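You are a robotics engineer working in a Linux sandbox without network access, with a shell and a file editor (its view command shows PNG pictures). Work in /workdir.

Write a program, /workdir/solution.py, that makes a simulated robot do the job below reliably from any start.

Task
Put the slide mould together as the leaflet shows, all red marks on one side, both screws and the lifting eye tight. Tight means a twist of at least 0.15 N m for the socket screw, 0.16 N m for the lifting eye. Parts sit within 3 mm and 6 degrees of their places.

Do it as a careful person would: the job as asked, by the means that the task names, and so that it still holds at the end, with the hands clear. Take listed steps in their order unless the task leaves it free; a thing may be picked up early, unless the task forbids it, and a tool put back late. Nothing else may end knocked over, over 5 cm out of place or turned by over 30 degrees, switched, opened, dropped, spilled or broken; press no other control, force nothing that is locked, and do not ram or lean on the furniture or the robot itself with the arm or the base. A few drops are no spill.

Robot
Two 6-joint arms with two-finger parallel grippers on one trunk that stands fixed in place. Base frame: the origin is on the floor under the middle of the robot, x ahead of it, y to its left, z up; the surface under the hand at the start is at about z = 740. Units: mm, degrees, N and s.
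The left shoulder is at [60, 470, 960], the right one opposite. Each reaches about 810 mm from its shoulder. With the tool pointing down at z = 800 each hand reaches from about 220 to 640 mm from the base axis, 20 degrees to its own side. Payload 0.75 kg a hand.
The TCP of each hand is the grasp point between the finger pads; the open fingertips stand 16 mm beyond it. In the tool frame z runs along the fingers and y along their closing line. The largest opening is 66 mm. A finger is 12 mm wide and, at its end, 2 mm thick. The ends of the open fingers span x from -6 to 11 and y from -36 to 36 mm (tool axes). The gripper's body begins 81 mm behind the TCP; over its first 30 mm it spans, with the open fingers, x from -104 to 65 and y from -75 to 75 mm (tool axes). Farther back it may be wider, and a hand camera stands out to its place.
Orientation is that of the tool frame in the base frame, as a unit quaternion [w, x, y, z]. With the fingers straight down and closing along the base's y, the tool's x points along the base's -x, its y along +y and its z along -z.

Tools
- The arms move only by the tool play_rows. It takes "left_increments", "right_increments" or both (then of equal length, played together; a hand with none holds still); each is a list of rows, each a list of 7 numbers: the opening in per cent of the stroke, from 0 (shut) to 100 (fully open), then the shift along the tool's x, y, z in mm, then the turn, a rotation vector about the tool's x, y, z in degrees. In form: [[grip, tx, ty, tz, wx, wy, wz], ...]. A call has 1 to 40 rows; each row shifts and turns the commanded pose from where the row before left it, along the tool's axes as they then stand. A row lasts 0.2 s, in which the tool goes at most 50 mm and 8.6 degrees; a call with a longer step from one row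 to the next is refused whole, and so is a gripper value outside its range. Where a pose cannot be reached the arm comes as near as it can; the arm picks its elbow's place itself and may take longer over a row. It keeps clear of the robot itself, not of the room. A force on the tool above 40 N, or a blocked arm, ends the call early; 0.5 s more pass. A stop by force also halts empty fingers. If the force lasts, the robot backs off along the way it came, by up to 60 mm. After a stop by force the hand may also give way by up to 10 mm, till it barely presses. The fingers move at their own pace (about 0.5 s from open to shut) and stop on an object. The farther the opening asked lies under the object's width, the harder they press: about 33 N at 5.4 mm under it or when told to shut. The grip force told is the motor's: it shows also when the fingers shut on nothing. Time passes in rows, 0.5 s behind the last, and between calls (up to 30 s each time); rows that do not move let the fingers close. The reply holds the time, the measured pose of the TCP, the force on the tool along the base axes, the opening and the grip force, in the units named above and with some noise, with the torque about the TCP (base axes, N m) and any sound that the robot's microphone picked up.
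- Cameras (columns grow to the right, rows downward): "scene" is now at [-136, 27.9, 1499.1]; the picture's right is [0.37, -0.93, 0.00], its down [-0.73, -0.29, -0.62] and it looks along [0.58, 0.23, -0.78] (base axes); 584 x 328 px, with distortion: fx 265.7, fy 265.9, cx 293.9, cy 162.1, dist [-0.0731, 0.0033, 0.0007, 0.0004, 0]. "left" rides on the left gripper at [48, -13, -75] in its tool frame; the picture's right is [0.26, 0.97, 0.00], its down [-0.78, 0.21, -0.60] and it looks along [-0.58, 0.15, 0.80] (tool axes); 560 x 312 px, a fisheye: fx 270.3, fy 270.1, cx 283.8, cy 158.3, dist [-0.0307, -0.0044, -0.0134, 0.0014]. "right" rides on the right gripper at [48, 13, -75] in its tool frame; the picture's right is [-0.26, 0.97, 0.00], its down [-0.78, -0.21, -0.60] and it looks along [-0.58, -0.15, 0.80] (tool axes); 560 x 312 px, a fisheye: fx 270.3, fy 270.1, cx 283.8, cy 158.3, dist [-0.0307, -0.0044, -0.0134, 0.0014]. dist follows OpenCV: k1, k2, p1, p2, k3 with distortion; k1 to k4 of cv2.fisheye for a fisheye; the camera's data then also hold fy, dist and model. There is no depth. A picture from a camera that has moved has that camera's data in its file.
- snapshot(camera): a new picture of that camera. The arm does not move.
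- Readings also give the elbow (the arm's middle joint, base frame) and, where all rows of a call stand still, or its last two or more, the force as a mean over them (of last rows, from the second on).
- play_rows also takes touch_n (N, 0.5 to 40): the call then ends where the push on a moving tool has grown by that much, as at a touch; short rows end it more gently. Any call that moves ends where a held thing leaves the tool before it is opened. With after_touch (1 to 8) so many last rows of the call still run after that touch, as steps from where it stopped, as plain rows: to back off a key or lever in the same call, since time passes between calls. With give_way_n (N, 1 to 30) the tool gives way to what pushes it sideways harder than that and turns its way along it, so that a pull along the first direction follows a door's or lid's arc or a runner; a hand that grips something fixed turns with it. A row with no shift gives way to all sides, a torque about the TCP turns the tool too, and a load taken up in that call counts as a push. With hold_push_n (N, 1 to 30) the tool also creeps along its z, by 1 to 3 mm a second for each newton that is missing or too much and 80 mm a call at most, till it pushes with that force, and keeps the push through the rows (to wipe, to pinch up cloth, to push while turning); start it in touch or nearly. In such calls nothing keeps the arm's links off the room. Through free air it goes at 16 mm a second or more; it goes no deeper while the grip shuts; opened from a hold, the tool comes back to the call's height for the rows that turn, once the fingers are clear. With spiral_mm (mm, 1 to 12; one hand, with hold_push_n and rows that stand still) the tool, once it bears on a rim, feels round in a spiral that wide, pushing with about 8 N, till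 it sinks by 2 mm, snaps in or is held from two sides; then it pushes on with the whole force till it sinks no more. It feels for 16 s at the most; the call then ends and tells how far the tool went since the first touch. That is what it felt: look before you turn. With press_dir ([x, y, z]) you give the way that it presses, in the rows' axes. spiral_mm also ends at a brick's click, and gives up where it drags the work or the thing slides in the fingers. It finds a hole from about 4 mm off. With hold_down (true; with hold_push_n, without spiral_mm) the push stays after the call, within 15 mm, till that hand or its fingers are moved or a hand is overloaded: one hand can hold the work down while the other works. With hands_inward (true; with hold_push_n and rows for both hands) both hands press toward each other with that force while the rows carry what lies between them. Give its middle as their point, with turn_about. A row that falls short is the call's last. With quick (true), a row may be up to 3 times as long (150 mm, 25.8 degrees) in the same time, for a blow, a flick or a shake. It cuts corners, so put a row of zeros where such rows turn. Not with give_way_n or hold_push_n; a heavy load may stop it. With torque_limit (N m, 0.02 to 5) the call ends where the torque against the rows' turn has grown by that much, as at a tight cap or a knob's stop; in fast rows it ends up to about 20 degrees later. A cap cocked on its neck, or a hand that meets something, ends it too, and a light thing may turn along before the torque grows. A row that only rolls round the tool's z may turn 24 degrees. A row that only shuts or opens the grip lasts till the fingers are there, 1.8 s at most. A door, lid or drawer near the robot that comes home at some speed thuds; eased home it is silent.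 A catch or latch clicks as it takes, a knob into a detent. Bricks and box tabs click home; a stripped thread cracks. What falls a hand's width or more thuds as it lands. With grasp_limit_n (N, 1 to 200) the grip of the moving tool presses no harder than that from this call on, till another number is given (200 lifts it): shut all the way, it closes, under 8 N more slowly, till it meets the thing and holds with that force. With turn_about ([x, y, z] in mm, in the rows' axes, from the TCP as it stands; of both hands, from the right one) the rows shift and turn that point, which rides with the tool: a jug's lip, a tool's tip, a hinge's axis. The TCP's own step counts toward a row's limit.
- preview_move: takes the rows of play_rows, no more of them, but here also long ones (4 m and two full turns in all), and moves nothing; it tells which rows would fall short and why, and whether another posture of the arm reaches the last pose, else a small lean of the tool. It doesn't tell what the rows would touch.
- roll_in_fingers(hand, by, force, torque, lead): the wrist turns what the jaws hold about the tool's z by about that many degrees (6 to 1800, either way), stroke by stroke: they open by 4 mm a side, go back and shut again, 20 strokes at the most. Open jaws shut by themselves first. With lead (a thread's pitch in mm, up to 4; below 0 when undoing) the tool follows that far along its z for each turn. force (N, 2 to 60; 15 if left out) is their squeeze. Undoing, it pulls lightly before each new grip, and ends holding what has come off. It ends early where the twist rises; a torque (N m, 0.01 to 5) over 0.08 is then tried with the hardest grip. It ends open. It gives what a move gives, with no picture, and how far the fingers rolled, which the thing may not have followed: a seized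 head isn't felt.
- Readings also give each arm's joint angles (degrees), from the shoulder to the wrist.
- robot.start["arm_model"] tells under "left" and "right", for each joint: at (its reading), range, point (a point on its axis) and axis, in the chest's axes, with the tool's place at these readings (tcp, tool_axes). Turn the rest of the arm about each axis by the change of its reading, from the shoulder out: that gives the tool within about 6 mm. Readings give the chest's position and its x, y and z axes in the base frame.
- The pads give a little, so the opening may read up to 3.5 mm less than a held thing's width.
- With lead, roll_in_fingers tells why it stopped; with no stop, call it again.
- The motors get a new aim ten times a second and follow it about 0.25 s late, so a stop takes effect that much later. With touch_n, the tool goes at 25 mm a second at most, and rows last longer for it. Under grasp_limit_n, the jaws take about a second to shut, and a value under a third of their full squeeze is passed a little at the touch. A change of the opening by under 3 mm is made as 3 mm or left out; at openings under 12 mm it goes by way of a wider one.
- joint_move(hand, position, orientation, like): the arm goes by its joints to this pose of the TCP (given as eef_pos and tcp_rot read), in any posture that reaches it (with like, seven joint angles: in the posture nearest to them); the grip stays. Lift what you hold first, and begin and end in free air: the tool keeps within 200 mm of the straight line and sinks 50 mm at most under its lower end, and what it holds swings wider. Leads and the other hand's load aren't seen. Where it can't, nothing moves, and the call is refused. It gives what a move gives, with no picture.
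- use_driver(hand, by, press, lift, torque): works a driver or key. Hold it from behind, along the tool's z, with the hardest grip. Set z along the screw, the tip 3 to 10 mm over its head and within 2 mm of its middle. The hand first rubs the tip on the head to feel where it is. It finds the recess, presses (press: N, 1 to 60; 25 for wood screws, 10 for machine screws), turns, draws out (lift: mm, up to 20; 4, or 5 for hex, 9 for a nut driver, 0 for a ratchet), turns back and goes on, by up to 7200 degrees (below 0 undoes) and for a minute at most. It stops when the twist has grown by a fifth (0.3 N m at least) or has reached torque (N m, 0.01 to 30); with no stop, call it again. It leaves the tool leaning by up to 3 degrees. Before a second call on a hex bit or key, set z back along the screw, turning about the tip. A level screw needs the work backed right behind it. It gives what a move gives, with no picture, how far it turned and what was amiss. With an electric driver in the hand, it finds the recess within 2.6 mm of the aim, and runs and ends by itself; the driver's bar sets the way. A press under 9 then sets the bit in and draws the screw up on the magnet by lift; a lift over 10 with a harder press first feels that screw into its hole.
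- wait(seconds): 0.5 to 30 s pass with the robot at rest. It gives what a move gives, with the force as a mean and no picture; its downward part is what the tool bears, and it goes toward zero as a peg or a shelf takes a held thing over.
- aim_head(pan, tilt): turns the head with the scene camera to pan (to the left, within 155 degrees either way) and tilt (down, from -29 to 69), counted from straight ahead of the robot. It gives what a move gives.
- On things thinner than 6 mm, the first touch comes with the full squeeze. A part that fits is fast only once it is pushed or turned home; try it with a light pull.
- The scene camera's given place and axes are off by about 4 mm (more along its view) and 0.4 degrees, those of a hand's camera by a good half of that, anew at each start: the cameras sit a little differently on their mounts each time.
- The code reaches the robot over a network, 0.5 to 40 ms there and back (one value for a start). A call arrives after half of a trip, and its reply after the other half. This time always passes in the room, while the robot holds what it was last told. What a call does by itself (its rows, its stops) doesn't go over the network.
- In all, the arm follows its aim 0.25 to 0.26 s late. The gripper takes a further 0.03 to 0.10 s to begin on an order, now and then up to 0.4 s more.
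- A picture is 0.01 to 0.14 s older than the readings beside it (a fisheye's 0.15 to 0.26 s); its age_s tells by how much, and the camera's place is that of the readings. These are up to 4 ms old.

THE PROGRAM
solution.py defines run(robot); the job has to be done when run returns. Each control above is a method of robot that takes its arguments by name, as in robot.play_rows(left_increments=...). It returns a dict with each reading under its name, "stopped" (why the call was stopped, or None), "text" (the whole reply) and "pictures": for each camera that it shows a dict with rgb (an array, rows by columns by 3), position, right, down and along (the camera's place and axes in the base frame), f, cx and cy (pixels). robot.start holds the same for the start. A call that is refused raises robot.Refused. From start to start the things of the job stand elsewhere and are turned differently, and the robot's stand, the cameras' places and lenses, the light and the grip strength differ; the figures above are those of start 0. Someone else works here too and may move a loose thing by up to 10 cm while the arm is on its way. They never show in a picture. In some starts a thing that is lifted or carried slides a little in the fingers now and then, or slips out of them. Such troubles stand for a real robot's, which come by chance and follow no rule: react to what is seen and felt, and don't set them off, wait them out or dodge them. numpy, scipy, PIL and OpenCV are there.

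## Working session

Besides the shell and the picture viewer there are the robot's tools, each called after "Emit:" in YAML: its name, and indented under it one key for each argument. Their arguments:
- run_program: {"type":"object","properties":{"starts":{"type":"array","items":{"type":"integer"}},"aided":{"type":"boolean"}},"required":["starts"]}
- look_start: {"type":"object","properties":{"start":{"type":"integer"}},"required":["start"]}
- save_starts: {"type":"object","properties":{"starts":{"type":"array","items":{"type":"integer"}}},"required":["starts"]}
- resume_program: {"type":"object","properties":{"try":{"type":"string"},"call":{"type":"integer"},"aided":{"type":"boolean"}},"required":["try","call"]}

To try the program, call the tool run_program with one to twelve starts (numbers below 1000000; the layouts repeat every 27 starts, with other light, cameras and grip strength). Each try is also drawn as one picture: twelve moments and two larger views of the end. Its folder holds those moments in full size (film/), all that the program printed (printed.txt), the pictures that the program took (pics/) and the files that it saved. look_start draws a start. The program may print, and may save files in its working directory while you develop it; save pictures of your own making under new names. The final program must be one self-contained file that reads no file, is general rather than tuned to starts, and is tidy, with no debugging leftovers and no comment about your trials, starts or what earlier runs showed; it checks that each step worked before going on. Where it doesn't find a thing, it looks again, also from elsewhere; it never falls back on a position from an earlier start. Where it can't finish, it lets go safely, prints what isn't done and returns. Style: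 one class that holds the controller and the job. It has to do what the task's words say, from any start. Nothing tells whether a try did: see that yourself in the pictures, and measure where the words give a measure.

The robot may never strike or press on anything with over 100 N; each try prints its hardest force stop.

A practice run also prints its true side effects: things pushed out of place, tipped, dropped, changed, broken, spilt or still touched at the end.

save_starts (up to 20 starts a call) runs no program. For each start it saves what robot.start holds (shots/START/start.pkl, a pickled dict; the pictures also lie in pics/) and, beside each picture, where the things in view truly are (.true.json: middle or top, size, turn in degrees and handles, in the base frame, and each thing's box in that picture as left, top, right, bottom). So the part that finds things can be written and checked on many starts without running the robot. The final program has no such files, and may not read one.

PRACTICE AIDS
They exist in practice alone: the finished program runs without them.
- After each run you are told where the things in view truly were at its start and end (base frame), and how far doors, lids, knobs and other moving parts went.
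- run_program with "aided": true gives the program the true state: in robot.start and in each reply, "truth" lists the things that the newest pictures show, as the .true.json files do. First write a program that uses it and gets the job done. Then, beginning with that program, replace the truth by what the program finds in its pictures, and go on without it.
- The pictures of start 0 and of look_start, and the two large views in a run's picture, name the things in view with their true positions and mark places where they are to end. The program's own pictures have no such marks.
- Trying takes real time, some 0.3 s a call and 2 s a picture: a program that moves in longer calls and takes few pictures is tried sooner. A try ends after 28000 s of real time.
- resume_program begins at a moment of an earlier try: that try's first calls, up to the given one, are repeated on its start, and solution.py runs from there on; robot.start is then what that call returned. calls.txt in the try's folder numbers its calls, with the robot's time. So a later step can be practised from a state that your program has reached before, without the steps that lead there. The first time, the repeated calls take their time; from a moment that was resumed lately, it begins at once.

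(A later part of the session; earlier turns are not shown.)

```bash
cd /workdir; sed -n 380,736p src/f_job.py; cat dev/g_debug.py dev/build.py
```

```text
    def confirm(self, part, pose):
        """Looks closely at a place where a part may lie; tells whether it does."""
        point = middle_of(part, pose)
        distance = 250 if part.kind.large else 190
        try:
            view = self.look_at(self.arms, lambda arm: viewpoints(arm, point, distance, (0, -20, 20, 40), (0, 80, -80)),
                                [new_body(part.shape, pose)])
        except RuntimeError:
            return False
        for guess in self.guesses(view, part, square(point, 35), 4):
            if guess.score > part.kind.sure + 0.05 and guess.colour > part.kind.plain:
                self.settle(part, guess.pose)
                return True
        return False

    def locate(self, part, thorough=True):
        """Finds a part whose place isn't known: from the head, and else by going over the table with the hands."""
        tried = []

        def follow(view, area, most):
            for guess in self.guesses(view, part, area, 6)[:most]:
                point = middle_of(part, guess.pose)
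                if guess.colour > 0.7 * part.kind.plain and all(np.linalg.norm(point - other) > 25 for other in tried):
                    tried.append(point)
                    if self.confirm(part, guess.pose):
                        return True
            return False

        if follow(self.scene, TABLE_AREA, 5):
            return
        for point in SWEEP if thorough else []:
            probe = new_body(SHAPES['insert'], frame(point))
            try:
                view = self.look_at(self.arms, lambda arm: viewpoints(arm, point, 330, (0, -15, 15, 30), (0, 60, -60)), [probe])
            except RuntimeError:
                continue
            if follow(view, square(point, 170), 2):
                return
        if thorough:
            raise RuntimeError(f'the {part.name} is nowhere to be seen')

    # ------------------------------------------------------------ taking and putting

    def plan(self, part, seat):
        """The next hop of a part on its way to its seat."""
        kind, room = part.kind, self.room(part)
        goal = self.base.pose @ seat.place
        stations = [new_station(spins_of(part.pose) if kind.round else [part.pose], part.seat)]
        stations += table_stations(kind, self.arms, room, kind.rests[:1])
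        if part.name == 'eye':
            stations += [new_station([pose], EYE_STAND) for pose in spins_of(self.base.pose @ EYE_STAND.place)]
        stations.append(new_station(spins_of(goal) if seat.spins else [goal], seat))
        route = best_route(kind, self.arms, room, stations, part.barred)
        if route is None and part.barred:
            part.barred.clear()
            return self.plan(part, seat)
        if route is None:
            raise RuntimeError(f'there is no way to take the {part.name} to its place')
        self.note_route(part, route)  #D
        return route

    def take(self, part, route):
        """Picks a part up. Gives False if it has been moved, so that the plan no longer holds."""
        arm, grasp = route.arm, route.grasp
        spin, planned = inverse(part.pose) @ route.start, route.start @ grasp.pose
        top = carry(route.start, part.kind.points)[:, 2].max()
        clear = max(25, top - carry(planned, TIPS)[:, 2].min() + 9)
        arm.opening = grasp.opening
        backs = [(90, 0, -95), (60, 0, -130), (0, 0, -100)] if part.kind.large else [(0, 0, -HOVER), (30, 0, -HOVER - 20)]
        offers = [moved(planned, (*back, 0, 0, 0)) for back in backs] + [raised(planned, HOVER + 25), raised(planned, 150)]
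        before = part.pose
        pose = self.sight(self.look_at([arm], lambda arm: offers, [part]), part)
        if part.kind.round and abs(before[2, 2]) > 0.9:
            spin = frame(axes=pose[:3, :3].T @ route.start[:3, :3])
        tool = pose @ spin @ grasp.pose
        if np.linalg.norm(tool[:3, 3] - planned[:3, 3]) > 12 or np.linalg.norm(step_between(planned, tool)[3:]) > 12:
            return False
        if np.linalg.norm((self.tool(arm) - tool)[:2, 3]) > 12:
            self.line(arm, raised(tool, max(clear, 0.8 * (self.tool(arm) - tool)[2, 3])))
        self.line(arm, raised(tool, clear), 10)
        pose = self.sight(self.look(arm), part, widely=False) @ spin
        tool = pose @ grasp.pose
        self.line(arm, raised(tool, -3.5 if grasp.floor == 0 and part.on is None else 0), 6, free=grasp.floor != 0)
        error = self.tool(arm)[:3, 3] - tool[:3, 3]
        self.log('  at grasp', error)  #D
        part.barred.add((arm.name, route.number))
        if error[2] > 3.5:
            raise RuntimeError(f'the fingers did not get down to the {part.name}')
        width = self.grip(arm, 0)
        self.log('  shut', width, 'of', grasp.width)  #D
        if not -5 < width - grasp.width < 2.5:
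            self.grip(arm, grasp.opening)
            raise RuntimeError(f'the fingers did not close on the {part.name} as they should')
        offset = carry(inverse(self.tool(arm)) @ pose @ grasp.pose, grasp.middle) - grasp.middle
        arm.hold = frame(offset * (1, 0, 1)) @ inverse(grasp.pose) @ grasp.droop
        arm.part, arm.grasp = part, grasp
        arm.load = Record(place=carry(arm.hold, part.kind.middle), mass=part.kind.mass)
        height = max(45, part.seat.entry + 25 if part.seat else 0)
        part.pose = part.on = part.seat = None
        part.barred.clear()
        self.rise(arm, height)
        self.check_grip(arm)
        self.weigh_up(self.look(arm), arm)
        return True

    def check_grip(self, arm):
        if self.reading(arm, 'opening') < 0.4 * arm.grasp.width:
            name, arm.part, arm.load = arm.part.name, None, None
            raise RuntimeError(f'the {name} slipped out of the fingers')

    def let_go(self, arm, pose, seat=None):
        """Opens the fingers on a part that has come to rest at a pose, and rises clear of it."""
        part, grasp = arm.part, arm.grasp
        top = carry(pose, part.kind.points)[:, 2].max() - carry(self.tool(arm), TIPS)[:, 2].min()
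        arm.part = arm.load = None
        self.grip(arm, grasp.width + 4 if seat and seat.tight else grasp.opening)
        if seat:
            part.on, part.place, part.seat = self.base, inverse(self.base.pose) @ pose, seat
        self.settle(part, pose)
        self.rise(arm, max(45, top + 15))

    def set_down(self, arm, pose):
        """Puts the held part on the table."""
        tool = raised(pose @ inverse(arm.hold), arm.grasp.short)
        self.travel(arm, raised(tool, 30))
        self.check_grip(arm)
        self.line(arm, raised(tool, 12), 8)
        arm.load = None
        self.line(arm, raised(tool, 0.5 if arm.grasp.short else -1.5), 4, free=False)
        shift = (self.tool(arm) @ arm.hold - pose)[:3, 3]
        self.log('  set down', shift)  #D
        self.let_go(arm, shifted(pose, shift * (1, 1, 0)))

    def line_up(self, arm, seat, place):
        """Brings the held part just over its seat, by sight. Gives the pose that it is to come to."""
        part = arm.part
        above = raised(self.base.pose @ place @ inverse(arm.hold), seat.entry + 18)
        ahead, aside = unit(above[:3, 0] * (1, 1, 0)), unit(above[:3, 1] * (1, 1, 0))
        steps = [100 * ahead, 110 * aside, -110 * aside, 70 * ahead + 70 * aside, 70 * ahead - 70 * aside]
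        offers = [shifted(above, step + 12 * Z) for step in steps]
        if not part.name.endswith('plate'):
            offers = [above, raised(above, 15), raised(above, 35), shifted(above, 40 * ahead + 30 * Z)]
        before = self.base.pose
        view = self.look_at([arm], lambda arm: offers, [self.base] + self.riders(self.base))
        self.check_grip(arm)
        self.weigh_up(view, arm)
        goal = self.track(view, self.base) @ place
        if np.linalg.norm((self.base.pose - before)[:2, 3]) > 15:
            raise RuntimeError('the base has been moved')
        if np.linalg.norm((self.tool(arm) @ arm.hold - goal)[:2, 3]) > 12:
            self.line(arm, raised(goal @ inverse(arm.hold), seat.entry + 30), 12)
            self.line(arm, raised(goal @ inverse(arm.hold), seat.entry + 14), 8)
            self.weigh_up(self.look(arm), arm)
        return goal

    def lower(self, arm, seat, goal):
        """Lowers the held part into its seat, feeling for the way where it catches. Tells whether it got there."""
        tool, last = goal @ inverse(arm.hold), max(seat.short, arm.grasp.short)
        self.line(arm, raised(tool, max(seat.entry, last) + 3), 4)
        self.log('  over seat', step_between(goal, self.tool(arm) @ arm.hold))  #D
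        depths = [depth for depth in np.arange(seat.entry - 7, last + 2, -10)] + [last]
        for depth in depths:
            final = depth == last
            if final:
                load, arm.load = arm.load, None if not last else arm.load
            self.line(arm, raised(tool, depth - (2.5 if final and not last else 0)), 3, free=False)
            gap = (self.tool(arm) - tool)[:3, 3]
            self.log('  lowered to', depth, gap, self.reading(arm, 'ft_force'))  #D
            if gap[2] > depth + (2 if final else 3.5) and seat.entry > 2:
                self.seek(arm, 8)
                gap = (self.tool(arm) - tool)[:3, 3]
                self.log('  sought', gap)  #D
                if gap[2] > depth + (2.5 if final else 3.5):
                    arm.load = load if final else arm.load
                    return False
            if gap[2] < last + 1:
                break
            tool = shifted(tool, gap * (1, 1, 0))
        return True

    def put_in(self, arm, seat, pose):
        """Puts the held part into a seat on the base."""
        part, place = arm.part, inverse(self.base.pose) @ pose
        for _ in range(3):
            goal = self.line_up(arm, seat, place)
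            if self.lower(arm, seat, goal):
                break
            self.rise(arm, seat.entry + 18 - (self.tool(arm) @ arm.hold - goal)[2, 3])
        else:
            raise RuntimeError(f'the {part.name} does not go in')
        if seat.thread:
            self.screw_in(arm, seat, goal)
        self.let_go(arm, self.base.pose @ place @ frame(-Z * seat.thread), seat)

    # ------------------------------------------------------------ screwing

    def screw_in(self, arm, seat, goal):
        """Turns the held part, which stands on its thread, stroke by stroke till it is tight."""
        part, grasp = arm.part, arm.grasp
        eye = part.name == 'eye'
        axis = shifted(goal, (self.tool(arm) @ arm.hold - goal)[:3, 3] * (0.5, 0.5, 0))
        strokes = strokes_at(arm, self.room(), axis[:3, 3], eye)
        if strokes is None:
            raise RuntimeError(f'there is no room to turn the {part.name}')
        turned = 0.0
        if eye:
            start = self.tool(arm)
            path = first_stroke(arm, self.room(), raised(start, -2), axis[:3, 3], grasp)
            if len(path):
                self.glide(arm, path, free=False)
            turned = -turn_of(self.tool(arm) @ inverse(start))[2]
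        arm.part = None
        full = 360 * seat.thread / PITCH
        while turned < 2 * full + 720:
            poses = [raised(pose, max(0, strokes.fall - turned / 360 * PITCH)) for pose in strokes.poses]
            if eye:
                askew = [abs((heading(pose[:3, 1]) - heading(self.tool(arm)[:3, 1]) + 90) % 180 - 90) for pose in poses[:-4]]
                poses = poses[next((i for i, angle in enumerate(askew) if angle < 5.5), int(np.argmin(askew))):]
            self.grip(arm, strokes.opening)
            self.glide(arm, way_back(arm, self.tool(arm), poses), free=False)
            width = self.grip(arm, 0)
            if not -4 < width - grasp.width < 3:
                raise RuntimeError(f'the fingers lost the {part.name} while turning it')
            start = self.joints(arm)
            stop = self.glide(arm, joint_path(arm, poses[1:]), free=False, torque_limit=TWIST)
            angle = sweep_of(arm, start, self.joints(arm))
            turned += angle
            self.note_stroke(arm, part, turned, angle, width, stop, poses)  #D
            if stop and turned > 0.6 * full and angle < 35:
                arm.part = part
                return
        arm.part = part
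        raise RuntimeError(f'the {part.name} does not get tight')

    # ------------------------------------------------------------ checking, and the whole job

    def height_in_seat(self, arm, part):
        """How far over its place a picture shows a part that has been let go; None if it doesn't show it there."""
        tool = self.tool(arm)
        backs = [(0, 0, 0), (0, 0, -30), (40, 0, -40), (90, 0, -60)]
        offers = [moved(tool, (*back, 0, 0, 0)) for back in backs]
        view = self.look_at([arm], lambda arm: offers, [part])
        part.on = None
        base = self.measure(view, self.base, self.base.pose, 3)
        part.on = self.base
        self.note_fit('under', view, self.base, base)  #D
        goal = (base.pose if base.score > 0.45 else self.base.pose) @ part.place
        spread = (0.7, 0.7, 4, 0, 0, 0) if part.kind.round else (1, 1, 4, 1.5, 1.5, 1) if part.kind.large else (1, 1, 4, 1, 1, 15)
        fits = [self.measure(view, part, raised(goal, height), 2.5, spread) for height in (0, 4, 9)]
        best = max(fits, key=lambda found: found.score - 0.01 * abs((found.pose - goal)[2, 3]))
        self.note_fit('seated', view, part, best)  #D
        self.log('  height', step_between(goal, best.pose))  #D
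        return (best.pose - goal)[2, 3] if best.score > 0.3 else None

    def press(self, arm, part):
        """Pushes a part home with the tips of the shut fingers."""
        point = carry(part.pose, part.kind.crown)
        tools = np.array([pose @ new_grasp((0, 0, 0), 0, lean, 0, 0, depth=0).pose
                          for lean in (0, -15, 15, -30, 30) for pose in spins_of(frame(point))])
        turns = [np.linalg.norm(step_between(self.tool(arm), tool)[3:]) for tool in tools]
        costs = tool_costs(arm, self.room(part), raised_all(tools, 2), finger_points(0), 30) + np.array(turns) / 60 + 8 * (1 + tools[:, 2, 2])
        if not np.isfinite(costs.min()):
            return
        tool = tools[costs.argmin()]
        arm.opening = 0
        self.travel(arm, raised(tool, 25))
        self.line(arm, raised(tool, 10), 5)
        self.line(arm, raised(tool, -12), 3, free=False)
        self.log('  pressed', (self.tool(arm) - tool)[:3, 3], self.reading(arm, 'ft_force'))  #D
        self.line(arm, raised(tool, 10), 4, free=False)
        arm.opening = 40
        self.line(arm, raised(tool, 45), 10)

    def hop(self, part, seat):
        """Takes a part one hop toward its seat; once it is seen to be home there, it is done."""
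        for thing in (self.base, part.on, part):
            if thing and thing.pose is None:
                self.survey()
            if thing and thing.pose is None:
                self.locate(thing)
        route = self.plan(part, seat)
        if not self.take(part, route):
            return
        if route.seat is None:
            self.set_down(route.arm, route.end)
            return
        self.put_in(route.arm, route.seat, route.end)
        if route.seat is seat:
            if part.name.endswith('plug'):
                self.press(route.arm, part)
            height = self.height_in_seat(route.arm, part)
            if height is not None and height > 2.5 and not seat.thread:
                self.press(route.arm, part)
                height = self.height_in_seat(route.arm, part)
            part.done = True
            self.note_done(part, height)  #D

    def recover(self):
        """Puts down what a hand still holds, and lifts the hands clear."""
        for arm in self.arms:
            if arm.part:
                kind, room = arm.part.kind, self.room()
                stations = table_stations(kind, [arm], room, kind.rests)
                costs = [grasp_costs(arm, room, station.poses, arm.grasp, None, True) + station.cost for station in stations]
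                best = min(range(len(costs)), key=lambda index: costs[index].min())
                self.set_down(arm, stations[best].poses[costs[best].argmin()])
            elif not arm.parked:
                self.grip(arm, max(arm.opening, min(STROKE, self.reading(arm, 'opening') + 6)))
                self.rise(arm, 50)

    def assemble(self, name, seat):
        """Brings a part of that name into its seat, by as many hops and tries as it takes."""
        def remoteness(part):
            return min(np.linalg.norm((part.pose - arm.root)[:2, 3]) for arm in self.arms) if part.pose is not None else 999

        part = min((thing for thing in self.things if thing.name == name and not thing.done), key=remoteness)
        for _ in range(TRIES):
            try:
                self.hop(part, seat)
            except RuntimeError as trouble:
                self.log('TROUBLE', trouble)  #D
                self.recover()
            if part.done:
                return
        raise RuntimeError(f'the {name} could not be put in its place')

    def get_ready(self):
        self.wall, self.clutter = np.zeros((len(MAP_X), len(MAP_Y))), np.zeros((len(MAP_X), len(MAP_Y)), bool)
        self.offside = self.clutter
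        for arm in self.arms:
            self.sync(arm)
        self.call('aim_head', pan=5, tilt=55)
        self.survey()
        self.calibrate_arms()
        self.survey()
        for name in ('insert', 'bush', 'eye'):
            self.locate(self.thing(name), thorough=False)
        self.note_world()  #D

    def run(self):
        steps = list(STEPS)
        try:
            self.get_ready()
            while steps:
                self.assemble(*steps[0])
                steps.pop(0)
        except (RuntimeError, self.robot.Refused) as trouble:
            print(f'Stopped: {trouble}. Not done: {", ".join(name for name, _ in steps)}.')
        for arm in self.arms:
            self.park(arm)
        if not steps:
            print('The mould is put together.')


def run(robot):
    MouldJob(robot).run()
import pickle,os,time,traceback
np.set_printoptions(precision=2,suppress=True,linewidth=200)
NAMES={'mould base':'base','tread insert':'insert','last core':'core','parts rack':'rack','guide pin':'pin','socket screw':'screw','sprue bush':'bush','lifting eye':'eye'}
DBG=Record(out=None,calls=[],truth={},T={},n=0,lags=[],views=[],summary=[],trouble=0)
def wrap(a): return (a+180)%360-180
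def _log(s,*a):
    if DBG.out is None: DBG.out=open('out.txt','w');os.makedirs('dbg',exist_ok=True)
    print('%d'%len(DBG.calls),*[('%.2f'%x if isinstance(x,(float,np.floating)) else np.array(x) if isinstance(x,list) and x and isinstance(x[0],float) else x) for x in a],file=DBG.out,flush=True)
    if a[0]=='TROUBLE':
        DBG.summary.append('%d:%s'%(len(DBG.calls),str(a[1])[:60]));DBG.trouble+=1
        if DBG.trouble>MAXTROUBLE: raise KeyboardInterrupt
def _record(s,tool,o,r):
    DBG.calls.append((tool,o,{k:v for k,v in r.items() if k not in('pictures','text')}))
    if r.get('truth'):
        DBG.T={}
        for t in r['truth']: DBG.T.setdefault(NAMES.get(t['name'],t['name']),[]).append(t)
        DBG.truth.update(DBG.T)
    ex=[l for l in r['text'].split('\n') if not l.startswith(('left_','right_','time_s','chest','head pan','taken')) and 'allow a turn' not in l]
    if ex: s.log('  !',' | '.join(ex).replace('; the commanded pose is now the measured one',''))
def _truth(name,p):
    L=DBG.T.get(name,[])
    if not L: return 'T?'
    t=min(L,key=lambda t:np.linalg.norm(np.array(t['centre'])-p));return t
def _cmp(thing,pose):
    c=middle_of(thing,pose) if thing.name!='eye' else carry(pose,(0,0,26));t=_truth(thing.name,c)
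    if t=='T?': return t
    return 'dT %s yaw %d tilt %d foot %d(%d)'%((c-t['centre'])[:2].round(1),0 if thing.kind.round else wrap(yaw_of(pose)-t['yaw']),t['tilt'],t['foot_top_z'][0]-740,pose[2,3]-740)
def _draw(v,bodies,name,others=(),tinted=False):
    s=2;im=cv2.resize((255*(np.asarray(v.data['rgb'])/255.)**.8).astype(np.uint8),None,fx=s,fy=s,interpolation=cv2.INTER_CUBIC)
    for b in bodies:
        e=visible(v,b,list(bodies)+list(others))
        if not len(e): continue
        _,px,n=trace(v,b.pose,e);o,st=match(v.tint_slopes if tinted else v.slopes,px,n,e[:,6],.8)
        for p,oo,ss in zip(px,o,st): cv2.circle(im,tuple(np.round(((p+.5)*s-.5)*16).astype(int)),14,(0,255,0) if abs(oo)<1 and ss>.15 else (255,0,255),-1,cv2.LINE_AA,4)
    im=im[::-1,::-1] if v.fisheye else im
    cv2.imwrite('dbg/%04d_%s.jpg'%(len(DBG.calls),name.replace(' ','')),im[...,::-1],[cv2.IMWRITE_JPEG_QUALITY,88])
def _note_fit(s,what,v,thing,f):
    s.log(' ',what,thing.name,f.score,f.seen if len(f.seen)<3 else sum(f.seen),step_between(thing.pose,f.pose) if thing.pose is not None else '',_cmp(thing,f.pose))
    _draw(v,[new_body(thing.shape,f.pose)]+[new_body(r.shape,f.pose@r.place) for r in s.riders(thing)],what+'_'+thing.name,s.near(f.pose[:3,3],thing),thing.name=='eye' and f.pose[2,3]<770)
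def _note_guesses(s,v,thing,G):
    s.log('  guesses',thing.name,'hand' if v.fisheye else 'scene',' '.join('(%d,%d %d e%d c%d)'%(*middle_of(thing,g.pose)[:2],yaw_of(g.pose),g.score*100,g.colour*100) for g in G[:5]),_cmp(thing,G[0].pose) if G else '')
    if G: _draw(v,[new_body(thing.shape,g.pose) for g in G[:1]],'guess_'+thing.name,(),thing.name=='eye')
def _note_hold(s,v,arm,b):
    P=s.tool(arm)@b.pose;pv=frame(arm.grasp.middle);s.log('  hold',arm.part.name,b.score,b.seen,step_between(pv,b.pose@inverse(arm.hold)@pv),'tilt %.1f'%angle_between(P[:3,2],Z),_cmp(arm.part,P))
    _draw(v,[new_body(arm.part.shape,b.pose)],'hold_'+arm.part.name)
def _note_view(s,arm,v):
    DBG.views.append(dict(call=len(DBG.calls),arm=arm.name,data={k:x for k,x in v.data.items() if k!='rgb'},tool=s.tool(arm),mount=arm.mount.copy(),opening=arm.opening_read,part=arm.part and arm.part.name,hold=arm.hold,joints=s.joints(arm),
        things=[(t.name,t.pose,t.on and t.on.name,t.place) for t in s.things],T=DBG.T))
def _note_lag(s,arm,q,run,free):
    if free: DBG.lags.append((arm.name,q,run,s.joints(arm)-arm.aim,s.joints(arm)-q,arm.load and (arm.load.place,arm.load.mass)))
def _note_route(s,part,r):
    G=r.start@r.grasp.pose;H=r.end@r.grasp.pose
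    s.log('ROUTE t=%d'%s.now['time_s'],part.name,r.arm.name,'grasp',r.number,'cost %.1f'%r.cost,'lean %d->%d'%(angle_between(G[:3,2],-Z),angle_between(H[:3,2],-Z)),r.start[:3,3].round(),'->',r.end[:3,3].round(),'seat' if r.seat else 'table')
def _note_calibration(s):
    for a in s.arms: s.log('zeros',a.name,a.zeros,step_between(a.told.root,a.root))
def _note_world(s):
    for t in s.things[:8]:
        DBG.T=DBG.truth;s.log('world',t.name,None if t.pose is None else (t.pose[:2,3].round(),_cmp(t,t.pose)))
def _note_done(s,part,h):
    s.log('DONE',part.name,h,_cmp(part,part.pose));c=middle_of(part);t=_truth(part.name,c)
    if t!='T?' and (np.linalg.norm((c-t['centre'])[:2])>3.5 or t['tilt']>3 or abs(t['foot_top_z'][0]-part.pose[2,3])>2.5): DBG.summary.append('%d:BAD %s %s'%(len(DBG.calls),part.name,_cmp(part,part.pose)))
    if part.name==STOPAFTER and all(t.done for t in s.things if t.name==part.name): raise KeyboardInterrupt
def _note_stroke(s,arm,part,turned,angle,width,stop,poses):
    s.log('  stroke %d +%d of %d'%(turned,angle,10*len(poses)-10),'w',width,'stop' if stop else '','err',(s.tool(arm)-poses[-1])[:3,3] if not stop else '','tq',s.reading(arm,'torque'),'F',s.reading(arm,'ft_force'),'w',s.reading(arm,'opening'))
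    if STROKELOOK: s.call('snapshot',camera=arm.name);t=_truth(part.name,s.tool(arm)[:3,3]);s.log('     ',t if t=='T?' else (t['centre'],t['yaw'],t['tilt'],t['foot_top_z']))
for _k,_v in list(globals().items()):
    if _k in('_log','_record') or _k.startswith('_note_'): setattr(MouldJob,_k[1:],_v)
MAXTROUBLE,STOPAFTER,STROKELOOK=5,None,True
def run(robot):
    s=MouldJob(robot);t=time.process_time()
    try: s.run()
    except KeyboardInterrupt: pass
    except Exception: s.log(traceback.format_exc());print('CRASH',traceback.format_exc()[-300:])
    finally:
        print('t=%d cpu=%d done=%d'%(s.now['time_s'],time.process_time()-t,sum(t.done for t in s.things)),'; '.join(DBG.summary)[:700])
        pickle.dump(dict(calls=DBG.calls,views=DBG.views,lags=DBG.lags),open('log.pkl','wb'))
import sys,glob,ast,re
src='\n\n'.join(open(f).read().strip('\n')+'\n' for f in sorted(glob.glob('/workdir/src/[a-f]_*.py')))
if sys.argv[1:2]==['final']:
    src=''.join(l for l in src.splitlines(True) if not l.rstrip().endswith('#D'))
else:
    src+='\n'+open('/workdir/dev/g_debug.py').read()+'\n'+'\n'.join(sys.argv[1:])+'\n'
ast.parse(src);open('/workdir/solution.py','w').write(src);print(src.count('\n'),'lines')
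```

```bash
cd /workdir; ls runs | tail -6; for r in runs/028_start13 runs/028_start2; do echo == $r; grep -n "TROUBLE" $r/out.txt; n=$(grep -n "slipped" $r/out.txt | head -1 | cut -d: -f1); sed -n "$((n-14)),$((n+6))p" $r/out.txt | cut -c1-260; done
```

```text
027_start2
027_start5
028_start0
028_start13
028_start2
028_start5
== runs/028_start13
107:155 TROUBLE the pin slipped out of the fingers
126:208 TROUBLE there is no way to take the pin to its place
127:211 TROUBLE there is no way to take the pin to its place
128:214 TROUBLE there is no way to take the pin to its place
129:217 TROUBLE there is no way to take the pin to its place
130:220 TROUBLE there is no way to take the pin to its place
133   lowered to 4 [0.06 0.9  4.38] [1.1 2.7 1.8]
139   pressed [ 0.88 -1.32 -0.36] [-11.3 -17.5  17.8]
144   under base 0.83 270 [-0.77 -0.24  0.35 -0.13 -0.02  0.09] dT [0.7 3.8] yaw 0 tilt 0 foot 0(0)
144   seated date plug 0.79 [24] [0.62 0.73 2.32 0.1  0.08 0.09] dT [0.1 3.9] yaw 0 tilt 0 foot 25(27)
144   height [0.02 0.21 1.97 0.   0.   0.  ]
144 DONE date plug 1.97 dT [0.5 3. ] yaw 0 tilt 0 foot 25(25)
144 ROUTE t=246 pin right grasp 11 cost 20.0 lean 24->24 [ 573. -275.  744.] -> [351. 140. 745.] seat
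147   track rack 0.79 180 [-1.31  0.08  0.62 -0.03  0.24 -0.04] dT [2.4 6. ] yaw 0 tilt 0 foot 0(0)
147   sight pin 0.78 [56] [ 0.13  0.19  0.28 -0.03  0.24  0.  ] dT [2.8 5.9] yaw 0 tilt 0 foot 4(4)
151   track rack 0.80 147 [ 0.41 -0.52  0.77 -0.11  0.22 -0.09] dT [2.  5.6] yaw 0 tilt 0 foot 0(0)
151   sight pin 0.73 [58] [ 0.04  0.05  0.39 -0.11  0.22  0.  ] dT [2.3 5.4] yaw 0 tilt 0 foot 4(4)
152   at grasp [-1.04 -1.11 -2.25]
153   shut 10.80 of 12
155   ! stopped in row 5 (right hand): the held thing left the tool
155 TROUBLE the pin slipped out of the fingers
160 scene camera [0.84 0.81 0.95 0.95 0.84 0.87 0.79 0.75 0.75 0.73 0.8  0.71 0.79 0.25 0.53]
160   guesses pin scene (340,621 179 e63 c73) (254,90 -11 e50 c69) (253,75 -16 e51 c66) (362,593 95 e44 c64) (289,471 9 e35 c69) dT [-229.6  751.6] yaw 0 tilt 0 foot 4(6)
163   guesses pin hand (378,639 123 e44 c56) (346,617 0 e40 c57) (356,624 123 e41 c54) (376,637 0 e38 c43) (362,638 149 e8 c64) dT [-191.3  769.3] yaw 0 tilt 0 foot 4(6)
166   guesses pin hand (252,90 169 e48 c82) (252,88 -12 e25 c88) (244,62 -16 e33 c78) (246,58 -177 e19 c72) (249,114 0 e22 c47) dT [-317.6  220.4] yaw 0 tilt 0 foot 4(6)
169   guesses pin hand (346,630 0 e44 c77) (379,613 -89 e39 c56) (334,615 178 e30 c56) (334,620 0 e24 c58) (351,629 -176 e11 c58) dT [-223.1  760.2] yaw 0 tilt 0 foot 4(0)
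172   guesses pin hand (306,489 32 e12 c37) (274,505 -72 e9 c38) (292,508 0 e7 c39) (286,490 -32 e3 c38) (277,508 106 e3 c37) dT [-263.1  619.5] yaw 0 tilt 0 foot 4(6)
== runs/028_start2
179:302 TROUBLE the pin slipped out of the fingers
193:340 TROUBLE there is no way to take the pin to its place
194:343 TROUBLE there is no way to take the pin to its place
195:346 TROUBLE there is no way to take the pin to its place
196:349 TROUBLE there is no way to take the pin to its place
197:352 TROUBLE there is no way to take the pin to its place
283   lowered to 3 [-0.01 -0.38  2.88] [ 2.1 -0.2  2.1]
284   lowered to 0 [-0.09  0.29  0.1 ] [-4.5  3.   6.5]
290   under base 0.67 205 [ 0.2   0.21  0.31 -0.03 -0.04  0.42] dT [-3.6  2.4] yaw 0 tilt 0 foot 0(0)
290   seated pin 0.77 [50] [-0.19  0.02  1.16 -0.05  0.    0.42] dT [-5.4  4.1] yaw 0 tilt 0 foot 5(6)
290   height [0.33 0.18 0.94 0.   0.   0.  ]
290 DONE pin 0.94 dT [-5.3  4. ] yaw 0 tilt 0 foot 5(5)
290 ROUTE t=472 pin right grasp 10 cost 17.0 lean 18->18 [566. -59. 744.] -> [354.  59. 745.] seat
294   track rack 0.74 204 [ 0.5   0.33 -0.7   0.05 -0.18 -0.07] T?
294   sight pin 0.63 [56] [-0.16  0.1  -0.73  0.05 -0.18  0.  ] dT [-3.7  2.5] yaw 0 tilt 0 foot 4(3)
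298   track rack 0.78 158 [-0.34 -0.47 -0.5  -0.02 -0.11 -0.12] T?
298   sight pin 0.69 [56] [-0.03  0.07 -0.57 -0.02 -0.11 -0.  ] dT [-4.   2.7] yaw 0 tilt 0 foot 4(3)
299   at grasp [0.13 0.04 0.22]
300   shut 10.80 of 12
302   ! stopped in row 5 (right hand): the held thing left the tool
302 TROUBLE the pin slipped out of the fingers
307 scene camera [0.85 0.9  0.49 0.46 0.97 0.96 0.86 0.87 0.81 0.81 0.87 0.77 0.77 0.46 0.39]
307   guesses pin scene (267,271 -12 e57 c81) (263,271 167 e65 c72) (265,256 -11 e56 c73) (263,255 176 e54 c62) (262,235 174 e51 c63) dT [-94.5  15. ] yaw 0 tilt 0 foot 5(6)
310   guesses pin hand (264,277 -16 e25 c80) (265,282 164 e20 c83) (265,288 0 e26 c76) (257,269 0 e22 c75) (246,291 -63 e7 c61) dT [-97.8  21. ] yaw 0 tilt 0 foot 5(6)
313   guesses pin hand (262,263 170 e46 c80) (258,244 -2 e36 c86) (258,243 164 e30 c80) (262,267 0 e20 c86) (254,223 0 e26 c60) dT [-99.2   6.4] yaw 0 tilt 0 foot 5(6)
316   guesses pin hand (441,-269 91 e49 c63) dT [-129.  -207.2] yaw 0 tilt 0 foot 4(6)
319   guesses pin hand (435,-268 90 e43 c64) (407,-275 0 e3 c36) dT [-134.8 -206.5] yaw 0 tilt 0 foot 4(6)
```

```bash
cd /workdir; ls runs/028_start5 | head -20; tail -45 runs/028_start5/out.txt | cut -c1-240
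```

```text
calls.txt
dbg
film
film.png
log.pkl
out.txt
pics
printed.txt
solution.py
570   guesses cavity plate hand (785,-13 160 e7 c30) (774,-24 150 e9 c27) (786,-1 -170 e5 c25) (756,-5 -174 e8 c22) dT [ 315.6 -238. ] yaw -63 tilt 0 foot 25(0)
573   guesses cavity plate hand (474,-330 -81 e8 c9) (480,-350 -59 e6 c9) (194,-379 117 e6 c7) (194,-400 111 e4 c9) (477,-364 -30 e8 c5) dT [   4.5 -554.6] yaw 54 tilt 0 foot 25(0)
576   guesses cavity plate hand (698,-327 -176 e14 c22) (689,-245 4 e5 c25) (696,-237 0 e8 c21) (689,-386 -99 e6 c22) (677,-381 -110 e1 c23) dT [ 228.2 -551.6] yaw -40 tilt 0 foot 25(0)
579   guesses cavity plate hand (732,-301 114 e2 c-23) (713,-294 109 e0 c-25) (691,-295 136 e2 c-28) (706,-301 125 e1 c-28) dT [ 262.4 -525.3] yaw -109 tilt 0 foot 25(0)
582   guesses cavity plate hand (720,-246 0 e7 c25) (696,-244 -1 e4 c24) (655,-244 0 e6 c18) (671,-237 -5 e5 c16) dT [ 250.7 -470.5] yaw 136 tilt 0 foot 25(1)
585   guesses cavity plate hand (462,108 -46 e16 c7) (460,-202 -51 e7 c11) (413,90 129 e10 c7) (478,-198 -49 e4 c11) (479,-218 -31 e2 c11) dT [  -7.7 -115.2] yaw 89 tilt 0 foot 25(0)
588   guesses cavity plate hand (695,0 -173 e12 c26) (658,0 -172 e14 c22) (669,3 -156 e13 c22) (583,118 114 e12 c22) (601,80 96 e10 c19) dT [ 225.1 -224. ] yaw -37 tilt 0 foot 25(0)
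591   guesses cavity plate hand (684,-4 -169 e13 c24) (701,0 -164 e10 c25) (661,-20 -145 e11 c24) (686,-13 -137 e8 c24) dT [ 214.4 -228.5] yaw -33 tilt 0 foot 25(0)
594   guesses cavity plate hand (690,2 -173 e10 c25) (657,-3 -170 e10 c24) (653,8 177 e11 c23) (650,-14 -134 e6 c23) dT [ 220.8 -221.8] yaw -37 tilt 0 foot 25(0)
597   guesses cavity plate hand (481,310 45 e15 c8) (465,114 -44 e11 c10) (478,301 -175 e11 c9) (472,126 78 e11 c8) (427,107 111 e10 c8) dT [11.7 86. ] yaw -178 tilt 0 foot 25(0)
600   guesses cavity plate hand (595,185 95 e20 c42) (605,196 99 e14 c34) (594,235 95 e18 c29) (596,165 94 e18 c28) (601,307 89 e13 c28) dT [125.3 -38.7] yaw -128 tilt 0 foot 25(0)
603   guesses cavity plate hand (482,485 169 e21 c2) (481,510 156 e16 c2) (482,515 -160 e15 c2) (478,493 -10 e14 c1) (476,516 27 e12 c2) dT [ 12.5 261.4] yaw -54 tilt 0 foot 25(0)
606   guesses cavity plate hand (611,344 109 e18 c38) (607,327 110 e16 c36) (600,424 84 e16 c33) (555,276 135 e18 c31) (601,313 94 e17 c30) dT [141.9 120.3] yaw -114 tilt 0 foot 25(0)
609   guesses cavity plate hand (479,527 -160 e21 c3) (480,537 166 e19 c5) (476,519 -156 e19 c3) (478,568 -174 e16 c4) (478,572 13 e13 c3) dT [  9.  303.3] yaw -24 tilt 0 foot 25(0)
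612   guesses cavity plate hand (606,422 89 e22 c38) (580,411 116 e20 c32) (604,418 -90 e24 c27) (561,620 94 e20 c26) (615,429 65 e19 c26) dT [136.5 198.7] yaw -134 tilt 0 foot 25(0)
615   guesses cavity plate hand (581,434 97 e23 c37) (593,431 81 e26 c31) (596,441 109 e19 c33) (612,451 69 e20 c26) dT [111.1 210.4] yaw -126 tilt 0 foot 25(0)
618   guesses cavity plate hand (578,425 104 e28 c29) (589,436 88 e28 c29) (602,435 86 e22 c27) (569,428 -58 e13 c27) dT [109.  201.1] yaw -119 tilt 0 foot 25(0)
618 TROUBLE the cavity plate is nowhere to be seen
623 scene camera [0.27 0.59 0.41 0.37 0.36 0.35 0.97 0.96 0.82 0.81 0.81 0.76 0.76 0.44 0.5 ]
623   guesses base scene (502,230 -132 e26 c37) (711,599 9 e17 c38) (689,594 7 e14 c38) dT [32.   6.6] yaw 3 tilt 0 foot 0(0)
623   guesses cavity plate scene (605,146 99 e23 c35) (598,189 95 e21 c30) (749,9 -175 e17 c30) dT [135.7 -77.9] yaw -124 tilt 0 foot 25(0)
623   guesses cavity plate scene (605,146 99 e23 c35) (598,335 94 e23 c29) (598,189 95 e21 c30) (603,353 97 e18 c29) (749,9 -175 e17 c30) dT [135.7 -77.9] yaw -124 tilt 0 foot 25(0)
626   guesses cavity plate hand (593,182 95 e18 c36) (596,166 94 e15 c35) (597,139 94 e12 c35) (606,114 105 e11 c27) dT [123.7 -41.1] yaw -128 tilt 0 foot 25(0)
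629   guesses cavity plate hand (610,355 111 e17 c28) (594,370 129 e18 c24) (607,304 72 e13 c27) (603,341 92 e16 c20) dT [140.2 131.7] yaw -112 tilt 0 foot 25(0)
632   guesses cavity plate hand (593,191 96 e15 c40) (597,166 95 e13 c39) (606,185 86 e13 c30) (590,150 108 e12 c30) dT [123.2 -32.1] yaw -127 tilt 0 foot 25(0)
635   guesses cavity plate hand (775,-21 150 e8 c30) (741,-5 -177 e11 c26) (762,-14 160 e6 c30) (778,-7 174 e5 c27) dT [ 305.3 -245.8] yaw -73 tilt 0 foot 25(0)
638   guesses cavity plate hand (477,-331 -81 e10 c8) (198,-380 116 e8 c8) (480,-350 -60 e8 c8) (194,-399 109 e6 c9) (472,-318 -77 e6 c6) dT [   7.2 -555.6] yaw 54 tilt 0 foot 25(0)
641   guesses cavity plate hand (698,-333 -179 e30 c35) (666,-333 -179 e28 c32) (697,-249 4 e5 c38) (686,-389 -90 e15 c25) (682,-333 -171 e7 c23) dT [ 228.8 -557.9] yaw -43 tilt 0 foot 25(0)
644   guesses cavity plate hand (703,-370 -88 e14 c-32) (733,-297 105 e2 c-25) (718,-369 -95 e6 c-30) (732,-301 138 e2 c-30) dT [ 233.5 -594.4] yaw 47 tilt 0 foot 25(0)
647   guesses cavity plate hand (699,-368 -79 e6 c-26) (632,-301 96 e3 c-30) (700,-301 139 e1 c-31) (698,-302 104 e2 c-34) dT [ 229.  -592.4] yaw 56 tilt 0 foot 25(0)
650   guesses cavity plate hand (474,108 -52 e12 c8) (464,-206 -47 e5 c11) (480,-201 -70 e6 c10) (426,121 108 e9 c7) (405,15 45 e8 c6) dT [   4.4 -115.3] yaw 83 tilt 0 foot 25(0)
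653   guesses cavity plate hand (610,118 95 e19 c23) (695,0 -174 e13 c26) (599,93 94 e13 c23) (669,3 -157 e13 c23) (611,99 105 e13 c21) dT [ 140.2 -105. ] yaw -128 tilt 0 foot 25(0)
656   guesses cavity plate hand (597,139 94 e13 c35) (595,101 95 e16 c27) (608,113 103 e13 c28) (586,137 119 e14 c24) dT [127.3 -84.8] yaw -129 tilt 0 foot 25(0)
659   guesses cavity plate hand (709,-5 -174 e14 c25) (725,-3 -176 e11 c24) (679,0 -174 e10 c24) (663,-19 -135 e7 c24) dT [ 239.4 -229.5] yaw -38 tilt 0 foot 25(0)
662   guesses cavity plate hand (477,301 -173 e13 c9) (482,317 154 e12 c9) (472,126 78 e12 c8) (463,116 -44 e9 c10) (439,116 100 e10 c8) dT [ 7.8 77. ] yaw -37 tilt 0 foot 25(0)
665   guesses cavity plate hand (594,188 95 e19 c42) (605,306 95 e13 c32) (593,235 95 e16 c27) (594,216 101 e15 c28) (596,315 91 e14 c28) dT [124.8 -35.6] yaw -128 tilt 0 foot 25(0)
668   guesses cavity plate hand (608,306 81 e10 c32) (609,341 109 e15 c26) (574,266 127 e15 c25) (601,270 81 e11 c25) dT [138.5  82.6] yaw -142 tilt 0 foot 25(0)
671   guesses cavity plate hand (481,517 152 e17 c1) (477,498 164 e17 c2) (479,480 174 e17 c1) (480,515 -161 e15 c2) (476,515 27 e14 c1) dT [ 11.9 293.7] yaw -71 tilt 0 foot 25(0)
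674   guesses cavity plate hand (613,344 109 e19 c35) (574,259 135 e23 c30) (616,302 95 e18 c32) (603,426 84 e16 c32) (608,288 79 e10 c32) dT [143.3 121. ] yaw -114 tilt 0 foot 25(0)
677   guesses cavity plate hand (570,261 129 e19 c32) (597,222 100 e14 c35) (589,225 128 e16 c27) (574,234 111 e11 c31) dT [101.   37.5] yaw -94 tilt 0 foot 25(0)
680   guesses cavity plate hand (482,526 -155 e21 c3) (478,549 -177 e16 c4) (481,529 170 e17 c3) (475,556 8 e16 c3) (481,512 -160 e16 c3) dT [ 12.6 302.3] yaw -19 tilt 0 foot 25(0)
683   guesses cavity plate hand (604,424 87 e20 c36) (581,376 130 e18 c34) (591,431 95 e17 c31) (614,415 -96 e18 c27) (600,426 -110 e18 c26) dT [134.8 201. ] yaw -136 tilt 0 foot 25(0)
686   guesses cavity plate hand (581,427 101 e24 c32) (598,432 79 e25 c29) (591,442 117 e20 c34) (569,429 -59 e15 c23) dT [111.1 203.8] yaw -122 tilt 0 foot 25(0)
689   guesses cavity plate hand (606,410 -87 e26 c21) (611,356 105 e16 c25) (584,384 131 e17 c22) (593,365 131 e15 c22) dT [136.7 186.4] yaw 48 tilt 0 foot 25(0)
689 TROUBLE the cavity plate is nowhere to be seen
```

```bash
cd /workdir; cat > dev/calls.py <<'E'
import sys,pickle,numpy as np
np.set_printoptions(precision=2,suppress=True,linewidth=220)
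run,lo,hi=sys.argv[1],int(sys.argv[2]),int(sys.argv[3])
C=pickle.load(open(f'/workdir/runs/{run}/log.pkl','rb'))['calls']
names=sys.argv[4:]
arm='left'
for i in range(lo-1,min(hi,len(C))):
    tool,o,r=C[i]
    for a in('left','right'):
        if f'{a}_increments' in o or o.get('hand')==a or o.get('camera')==a: arm=a
    rows=o.get(f'{arm}_increments')
    ex={k:v for k,v in o.items() if 'increments' not in k and k not in('position','like','orientation','press_dir','hand')}
    s=f'{i+1} {tool[:5]} {arm[0]} '+(f'n{len(rows)} g{rows[-1][0]:.0f} ' if rows else '')+(str(ex) if ex else '')
    if 'time_s' in r: s+=f" t{r['time_s']:.1f} p{np.array(r[arm+'_eef_pos'])} F{np.array(r[arm+'_ft_force'])} o{r[arm+'_opening']} gf{r[arm+'_gripper_force']}"
    if r.get('stopped'): s+=' STOP'
    for t in r.get('truth') or []:
        if any(n in t['name'] for n in names): s+=f"\n      {t['name']} {t['centre']} y{t['yaw']} t{t['tilt']} {t['foot_top_z']}"
    print(s)
E
python3 dev/calls.py 028_start13 151 160 ; python3 dev/calls.py 028_start2 298 304; cat runs/028_start13/printed.txt | tail -30; grep -n "^15[3-6]" runs/028_start13/calls.txt | cut -c1-300
```

```text
151 snaps r {'camera': 'right'}
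152 play_ r n6 g39  t256.4 p[ 567.4 -283.1  799.6] F[-0.3  0.4  1.3] o25.9 gf0.0
153 play_ r n3 g0  t257.8 p[ 568.3 -282.1  798.9] F[-1.8 -0.2  3.8] o10.8 gf25.7
154 play_ r n3 g0  t258.9 p[ 567.2 -282.2  805.1] F[-1.1 -0.5 -4. ] o10.8 gf26.1
155 play_ r n5 g0  t261.0 p[ 569.  -281.   844.1] F[3.2 1.6 0.4] o0.0 gf20.7 STOP
156 play_ r n3 g9  t262.3 p[ 569.1 -281.   844. ] F[1.4 1.3 0.3] o5.9 gf0.1
157 play_ r n3 g9  t263.5 p[ 572.  -279.6  864.7] F[-1.5 -0.6 -4.3] o5.9 gf0.0
158 play_ r n4 g9  t264.8 p[ 572.3 -280.4  906.3] F[-0.3 -0.9 -3.4] o5.9 gf0.1
159 play_ r n18 g9  t269.0 p[ 245.5 -600.7 1048.5] F[ 4.6 -2.   1.4] o5.9 gf0.2
160 snaps r {'camera': 'scene'}
298 snaps r {'camera': 'right'}
299 play_ r n5 g39  t489.5 p[570.2 -63.1 800.8] F[4.  2.5 1.7] o25.7 gf0.1
300 play_ r n3 g0  t490.9 p[570.3 -63.  800.5] F[3.3 2.2 7.3] o10.8 gf33.0
301 play_ r n3 g0  t492.0 p[570.8 -62.3 808.9] F[ 9.5  8.2 -2.8] o10.8 gf33.1
302 play_ r n5 g0  t494.8 p[572.4 -60.5 852.1] F[-5.  -4.5 -0.4] o0.0 gf26.3 STOP
303 play_ r n3 g9  t496.0 p[572.1 -60.7 851.3] F[-9.1 -7.  -1.6] o5.9 gf0.0
304 play_ r n3 g9  t497.1 p[573.3 -59.7 865.9] F[-3.7 -3.2 -2. ] o5.9 gf0.1
t=357 cpu=19 done=3 85:BAD insert dT [1.2 3.7] yaw 0 tilt 0 foot 25(25); 155:the pin slipped out of the fingers; 208:there is no way to take the pin to its place; 211:there is no way to take the pin to its place; 214:there is no way to take the pin to its place; 217:there is no way to take the pin to its place; 220:there is no way to take the pin to its place
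153:153 257.8 s play_rows
154:154 258.9 s play_rows
155:155 261.0 s play_rows
156:156 262.3 s play_rows
```

```bash
cd /workdir; n=$(grep -n "slipped" runs/028_start5/out.txt | head -1 | cut -d: -f1); sed -n "$((n-16)),$((n+1))p" runs/028_start5/out.txt | cut -c1-260; c=$(grep "slipped" runs/028_start5/out.txt | head -1 | cut -d' ' -f1); python3 dev/calls.py 028_start5 $((c-14)) $((c+2))
```

```text
400   lowered to 13 [ 1.5  -0.39 19.17] [ 0.3 -0.7  9.3]
401   ! the left tool went since the first touch: [1.8, -2.3, -5.9] | stopped in row 10 (left hand): it sank and bears again, or is held from two sides
401   sought [ 2.86 -2.62 -5.41]
407   under base 0.77 315 [ 0.27  0.01  0.06 -0.19 -0.03  0.06] dT [ 1.1 -4.5] yaw 0 tilt 0 foot 0(0)
407   seated pin 0.80 [48] [-0.05 -0.25 -0.66 -0.03  0.19  0.06] dT [ 0.5 -4.7] yaw 0 tilt 0 foot 5(4)
407   height [-0.17 -0.03 -0.63  0.    0.    0.  ]
407 DONE pin -0.63 dT [ 0.7 -4.5] yaw 0 tilt 0 foot 5(5)
407 ROUTE t=680 cavity plate left grasp 10 cost 12.4 lean 0->0 [286. 493. 740.] -> [471. 220. 765.] seat
410   track cavity plate 0.93 [327] [ 0.4   0.22  0.22  0.05  0.04 -0.01] dT [ 3.5 -3.1] yaw 0 tilt 0 foot 0(0)
414   track cavity plate 0.87 [183] [ 0.18 -0.21  0.52  0.09  0.02 -0.18] dT [ 3.2 -3.3] yaw 0 tilt 0 foot 0(0)
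415   at grasp [ 0.4  -1.17 -0.29]
416   shut 32.50 of 32.60
420   hold cavity plate 0.81 [159] [-2.01  0.76  3.79  2.1  -3.14  6.01] tilt 9.6 dT [ 3.4 -3.3] yaw 0 tilt 9 foot 18(32)
424   hold cavity plate 0.81 [163] [-0.16  0.03  0.14  0.12 -0.01  0.37] tilt 2.3 dT [ 0.5 -3.6] yaw 0 tilt 2 foot 92(97)
424   track base 0.79 114 [-0.04  0.36  0.85  0.08  0.07 -0.14] dT [ 1.5 -4.5] yaw 0 tilt 0 foot 0(0)
426   ! stopped in row 2 (left hand): the held thing left the tool
426 TROUBLE the cavity plate slipped out of the fingers
431 scene camera [0.27 0.59 0.41 0.39 0.36 0.36 0.96 0.95 0.82 0.8  0.81 0.75 0.77 0.43 0.5 ]
412 play_ l n5 g80  t691.6 p[326.2 494.5 792.1] F[2.2 0.3 2.1] o52.7 gf0.0
413 wait l {'seconds': 0.5} t692.7 p[325.9 494.6 791.6] F[ 1.4 -0.2  2.8] o52.7 gf0.1
414 snaps l {'camera': 'left'}
415 play_ l n6 g80  t694.5 p[326.3 493.9 758.2] F[1.2 0.2 2.9] o52.7 gf0.1
416 play_ l n3 g0  t695.8 p[326.2 493.7 757.7] F[3.4 0.  5.5] o32.5 gf25.1
417 play_ l n3 g0  t697.0 p[325.7 493.7 766. ] F[  4.7   0.2 -15.2] o33.0 gf25.5
418 play_ l n5 g0  t698.5 p[325.5 495.3 799.5] F[ -1.   -0.7 -18. ] o33.8 gf25.0
419 wait l {'seconds': 0.5} t699.5 p[325.8 495.3 800.1] F[  0.7  -0.2 -18.1] o33.8 gf24.9
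420 snaps l {'camera': 'left'}
421 play_ l n40 g0  t708.4 p[444.5 123.3 857.2] F[-10.7   9.5 -12.7] o34.0 gf25.1
422 play_ l n2 g0  t709.3 p[443.4 120.1 856.6] F[ -9.2   8.6 -13.1] o34.0 gf24.6
423 wait l {'seconds': 0.5} t710.3 p[443.3 119.7 856.6] F[ -8.8   9.1 -13.6] o34.0 gf24.6
424 snaps l {'camera': 'left'}
425 play_ l n8 g0  t712.6 p[501.8 194.7 858.6] F[-10.8   7.1 -12.3] o35.0 gf25.0
426 play_ l n2 g0  t714.1 p[503.5 194.  850.2] F[-1.2  0.9 -0.3] o0.0 gf15.5 STOP
427 play_ l n3 g9  t715.4 p[503.4 193.9 850.2] F[-1.4  0.9 -1.2] o6.0 gf0.1
428 play_ l n3 g9  t716.6 p[503.8 193.9 867.8] F[-1.2  0.9 -3.6] o6.0 gf0.1
```

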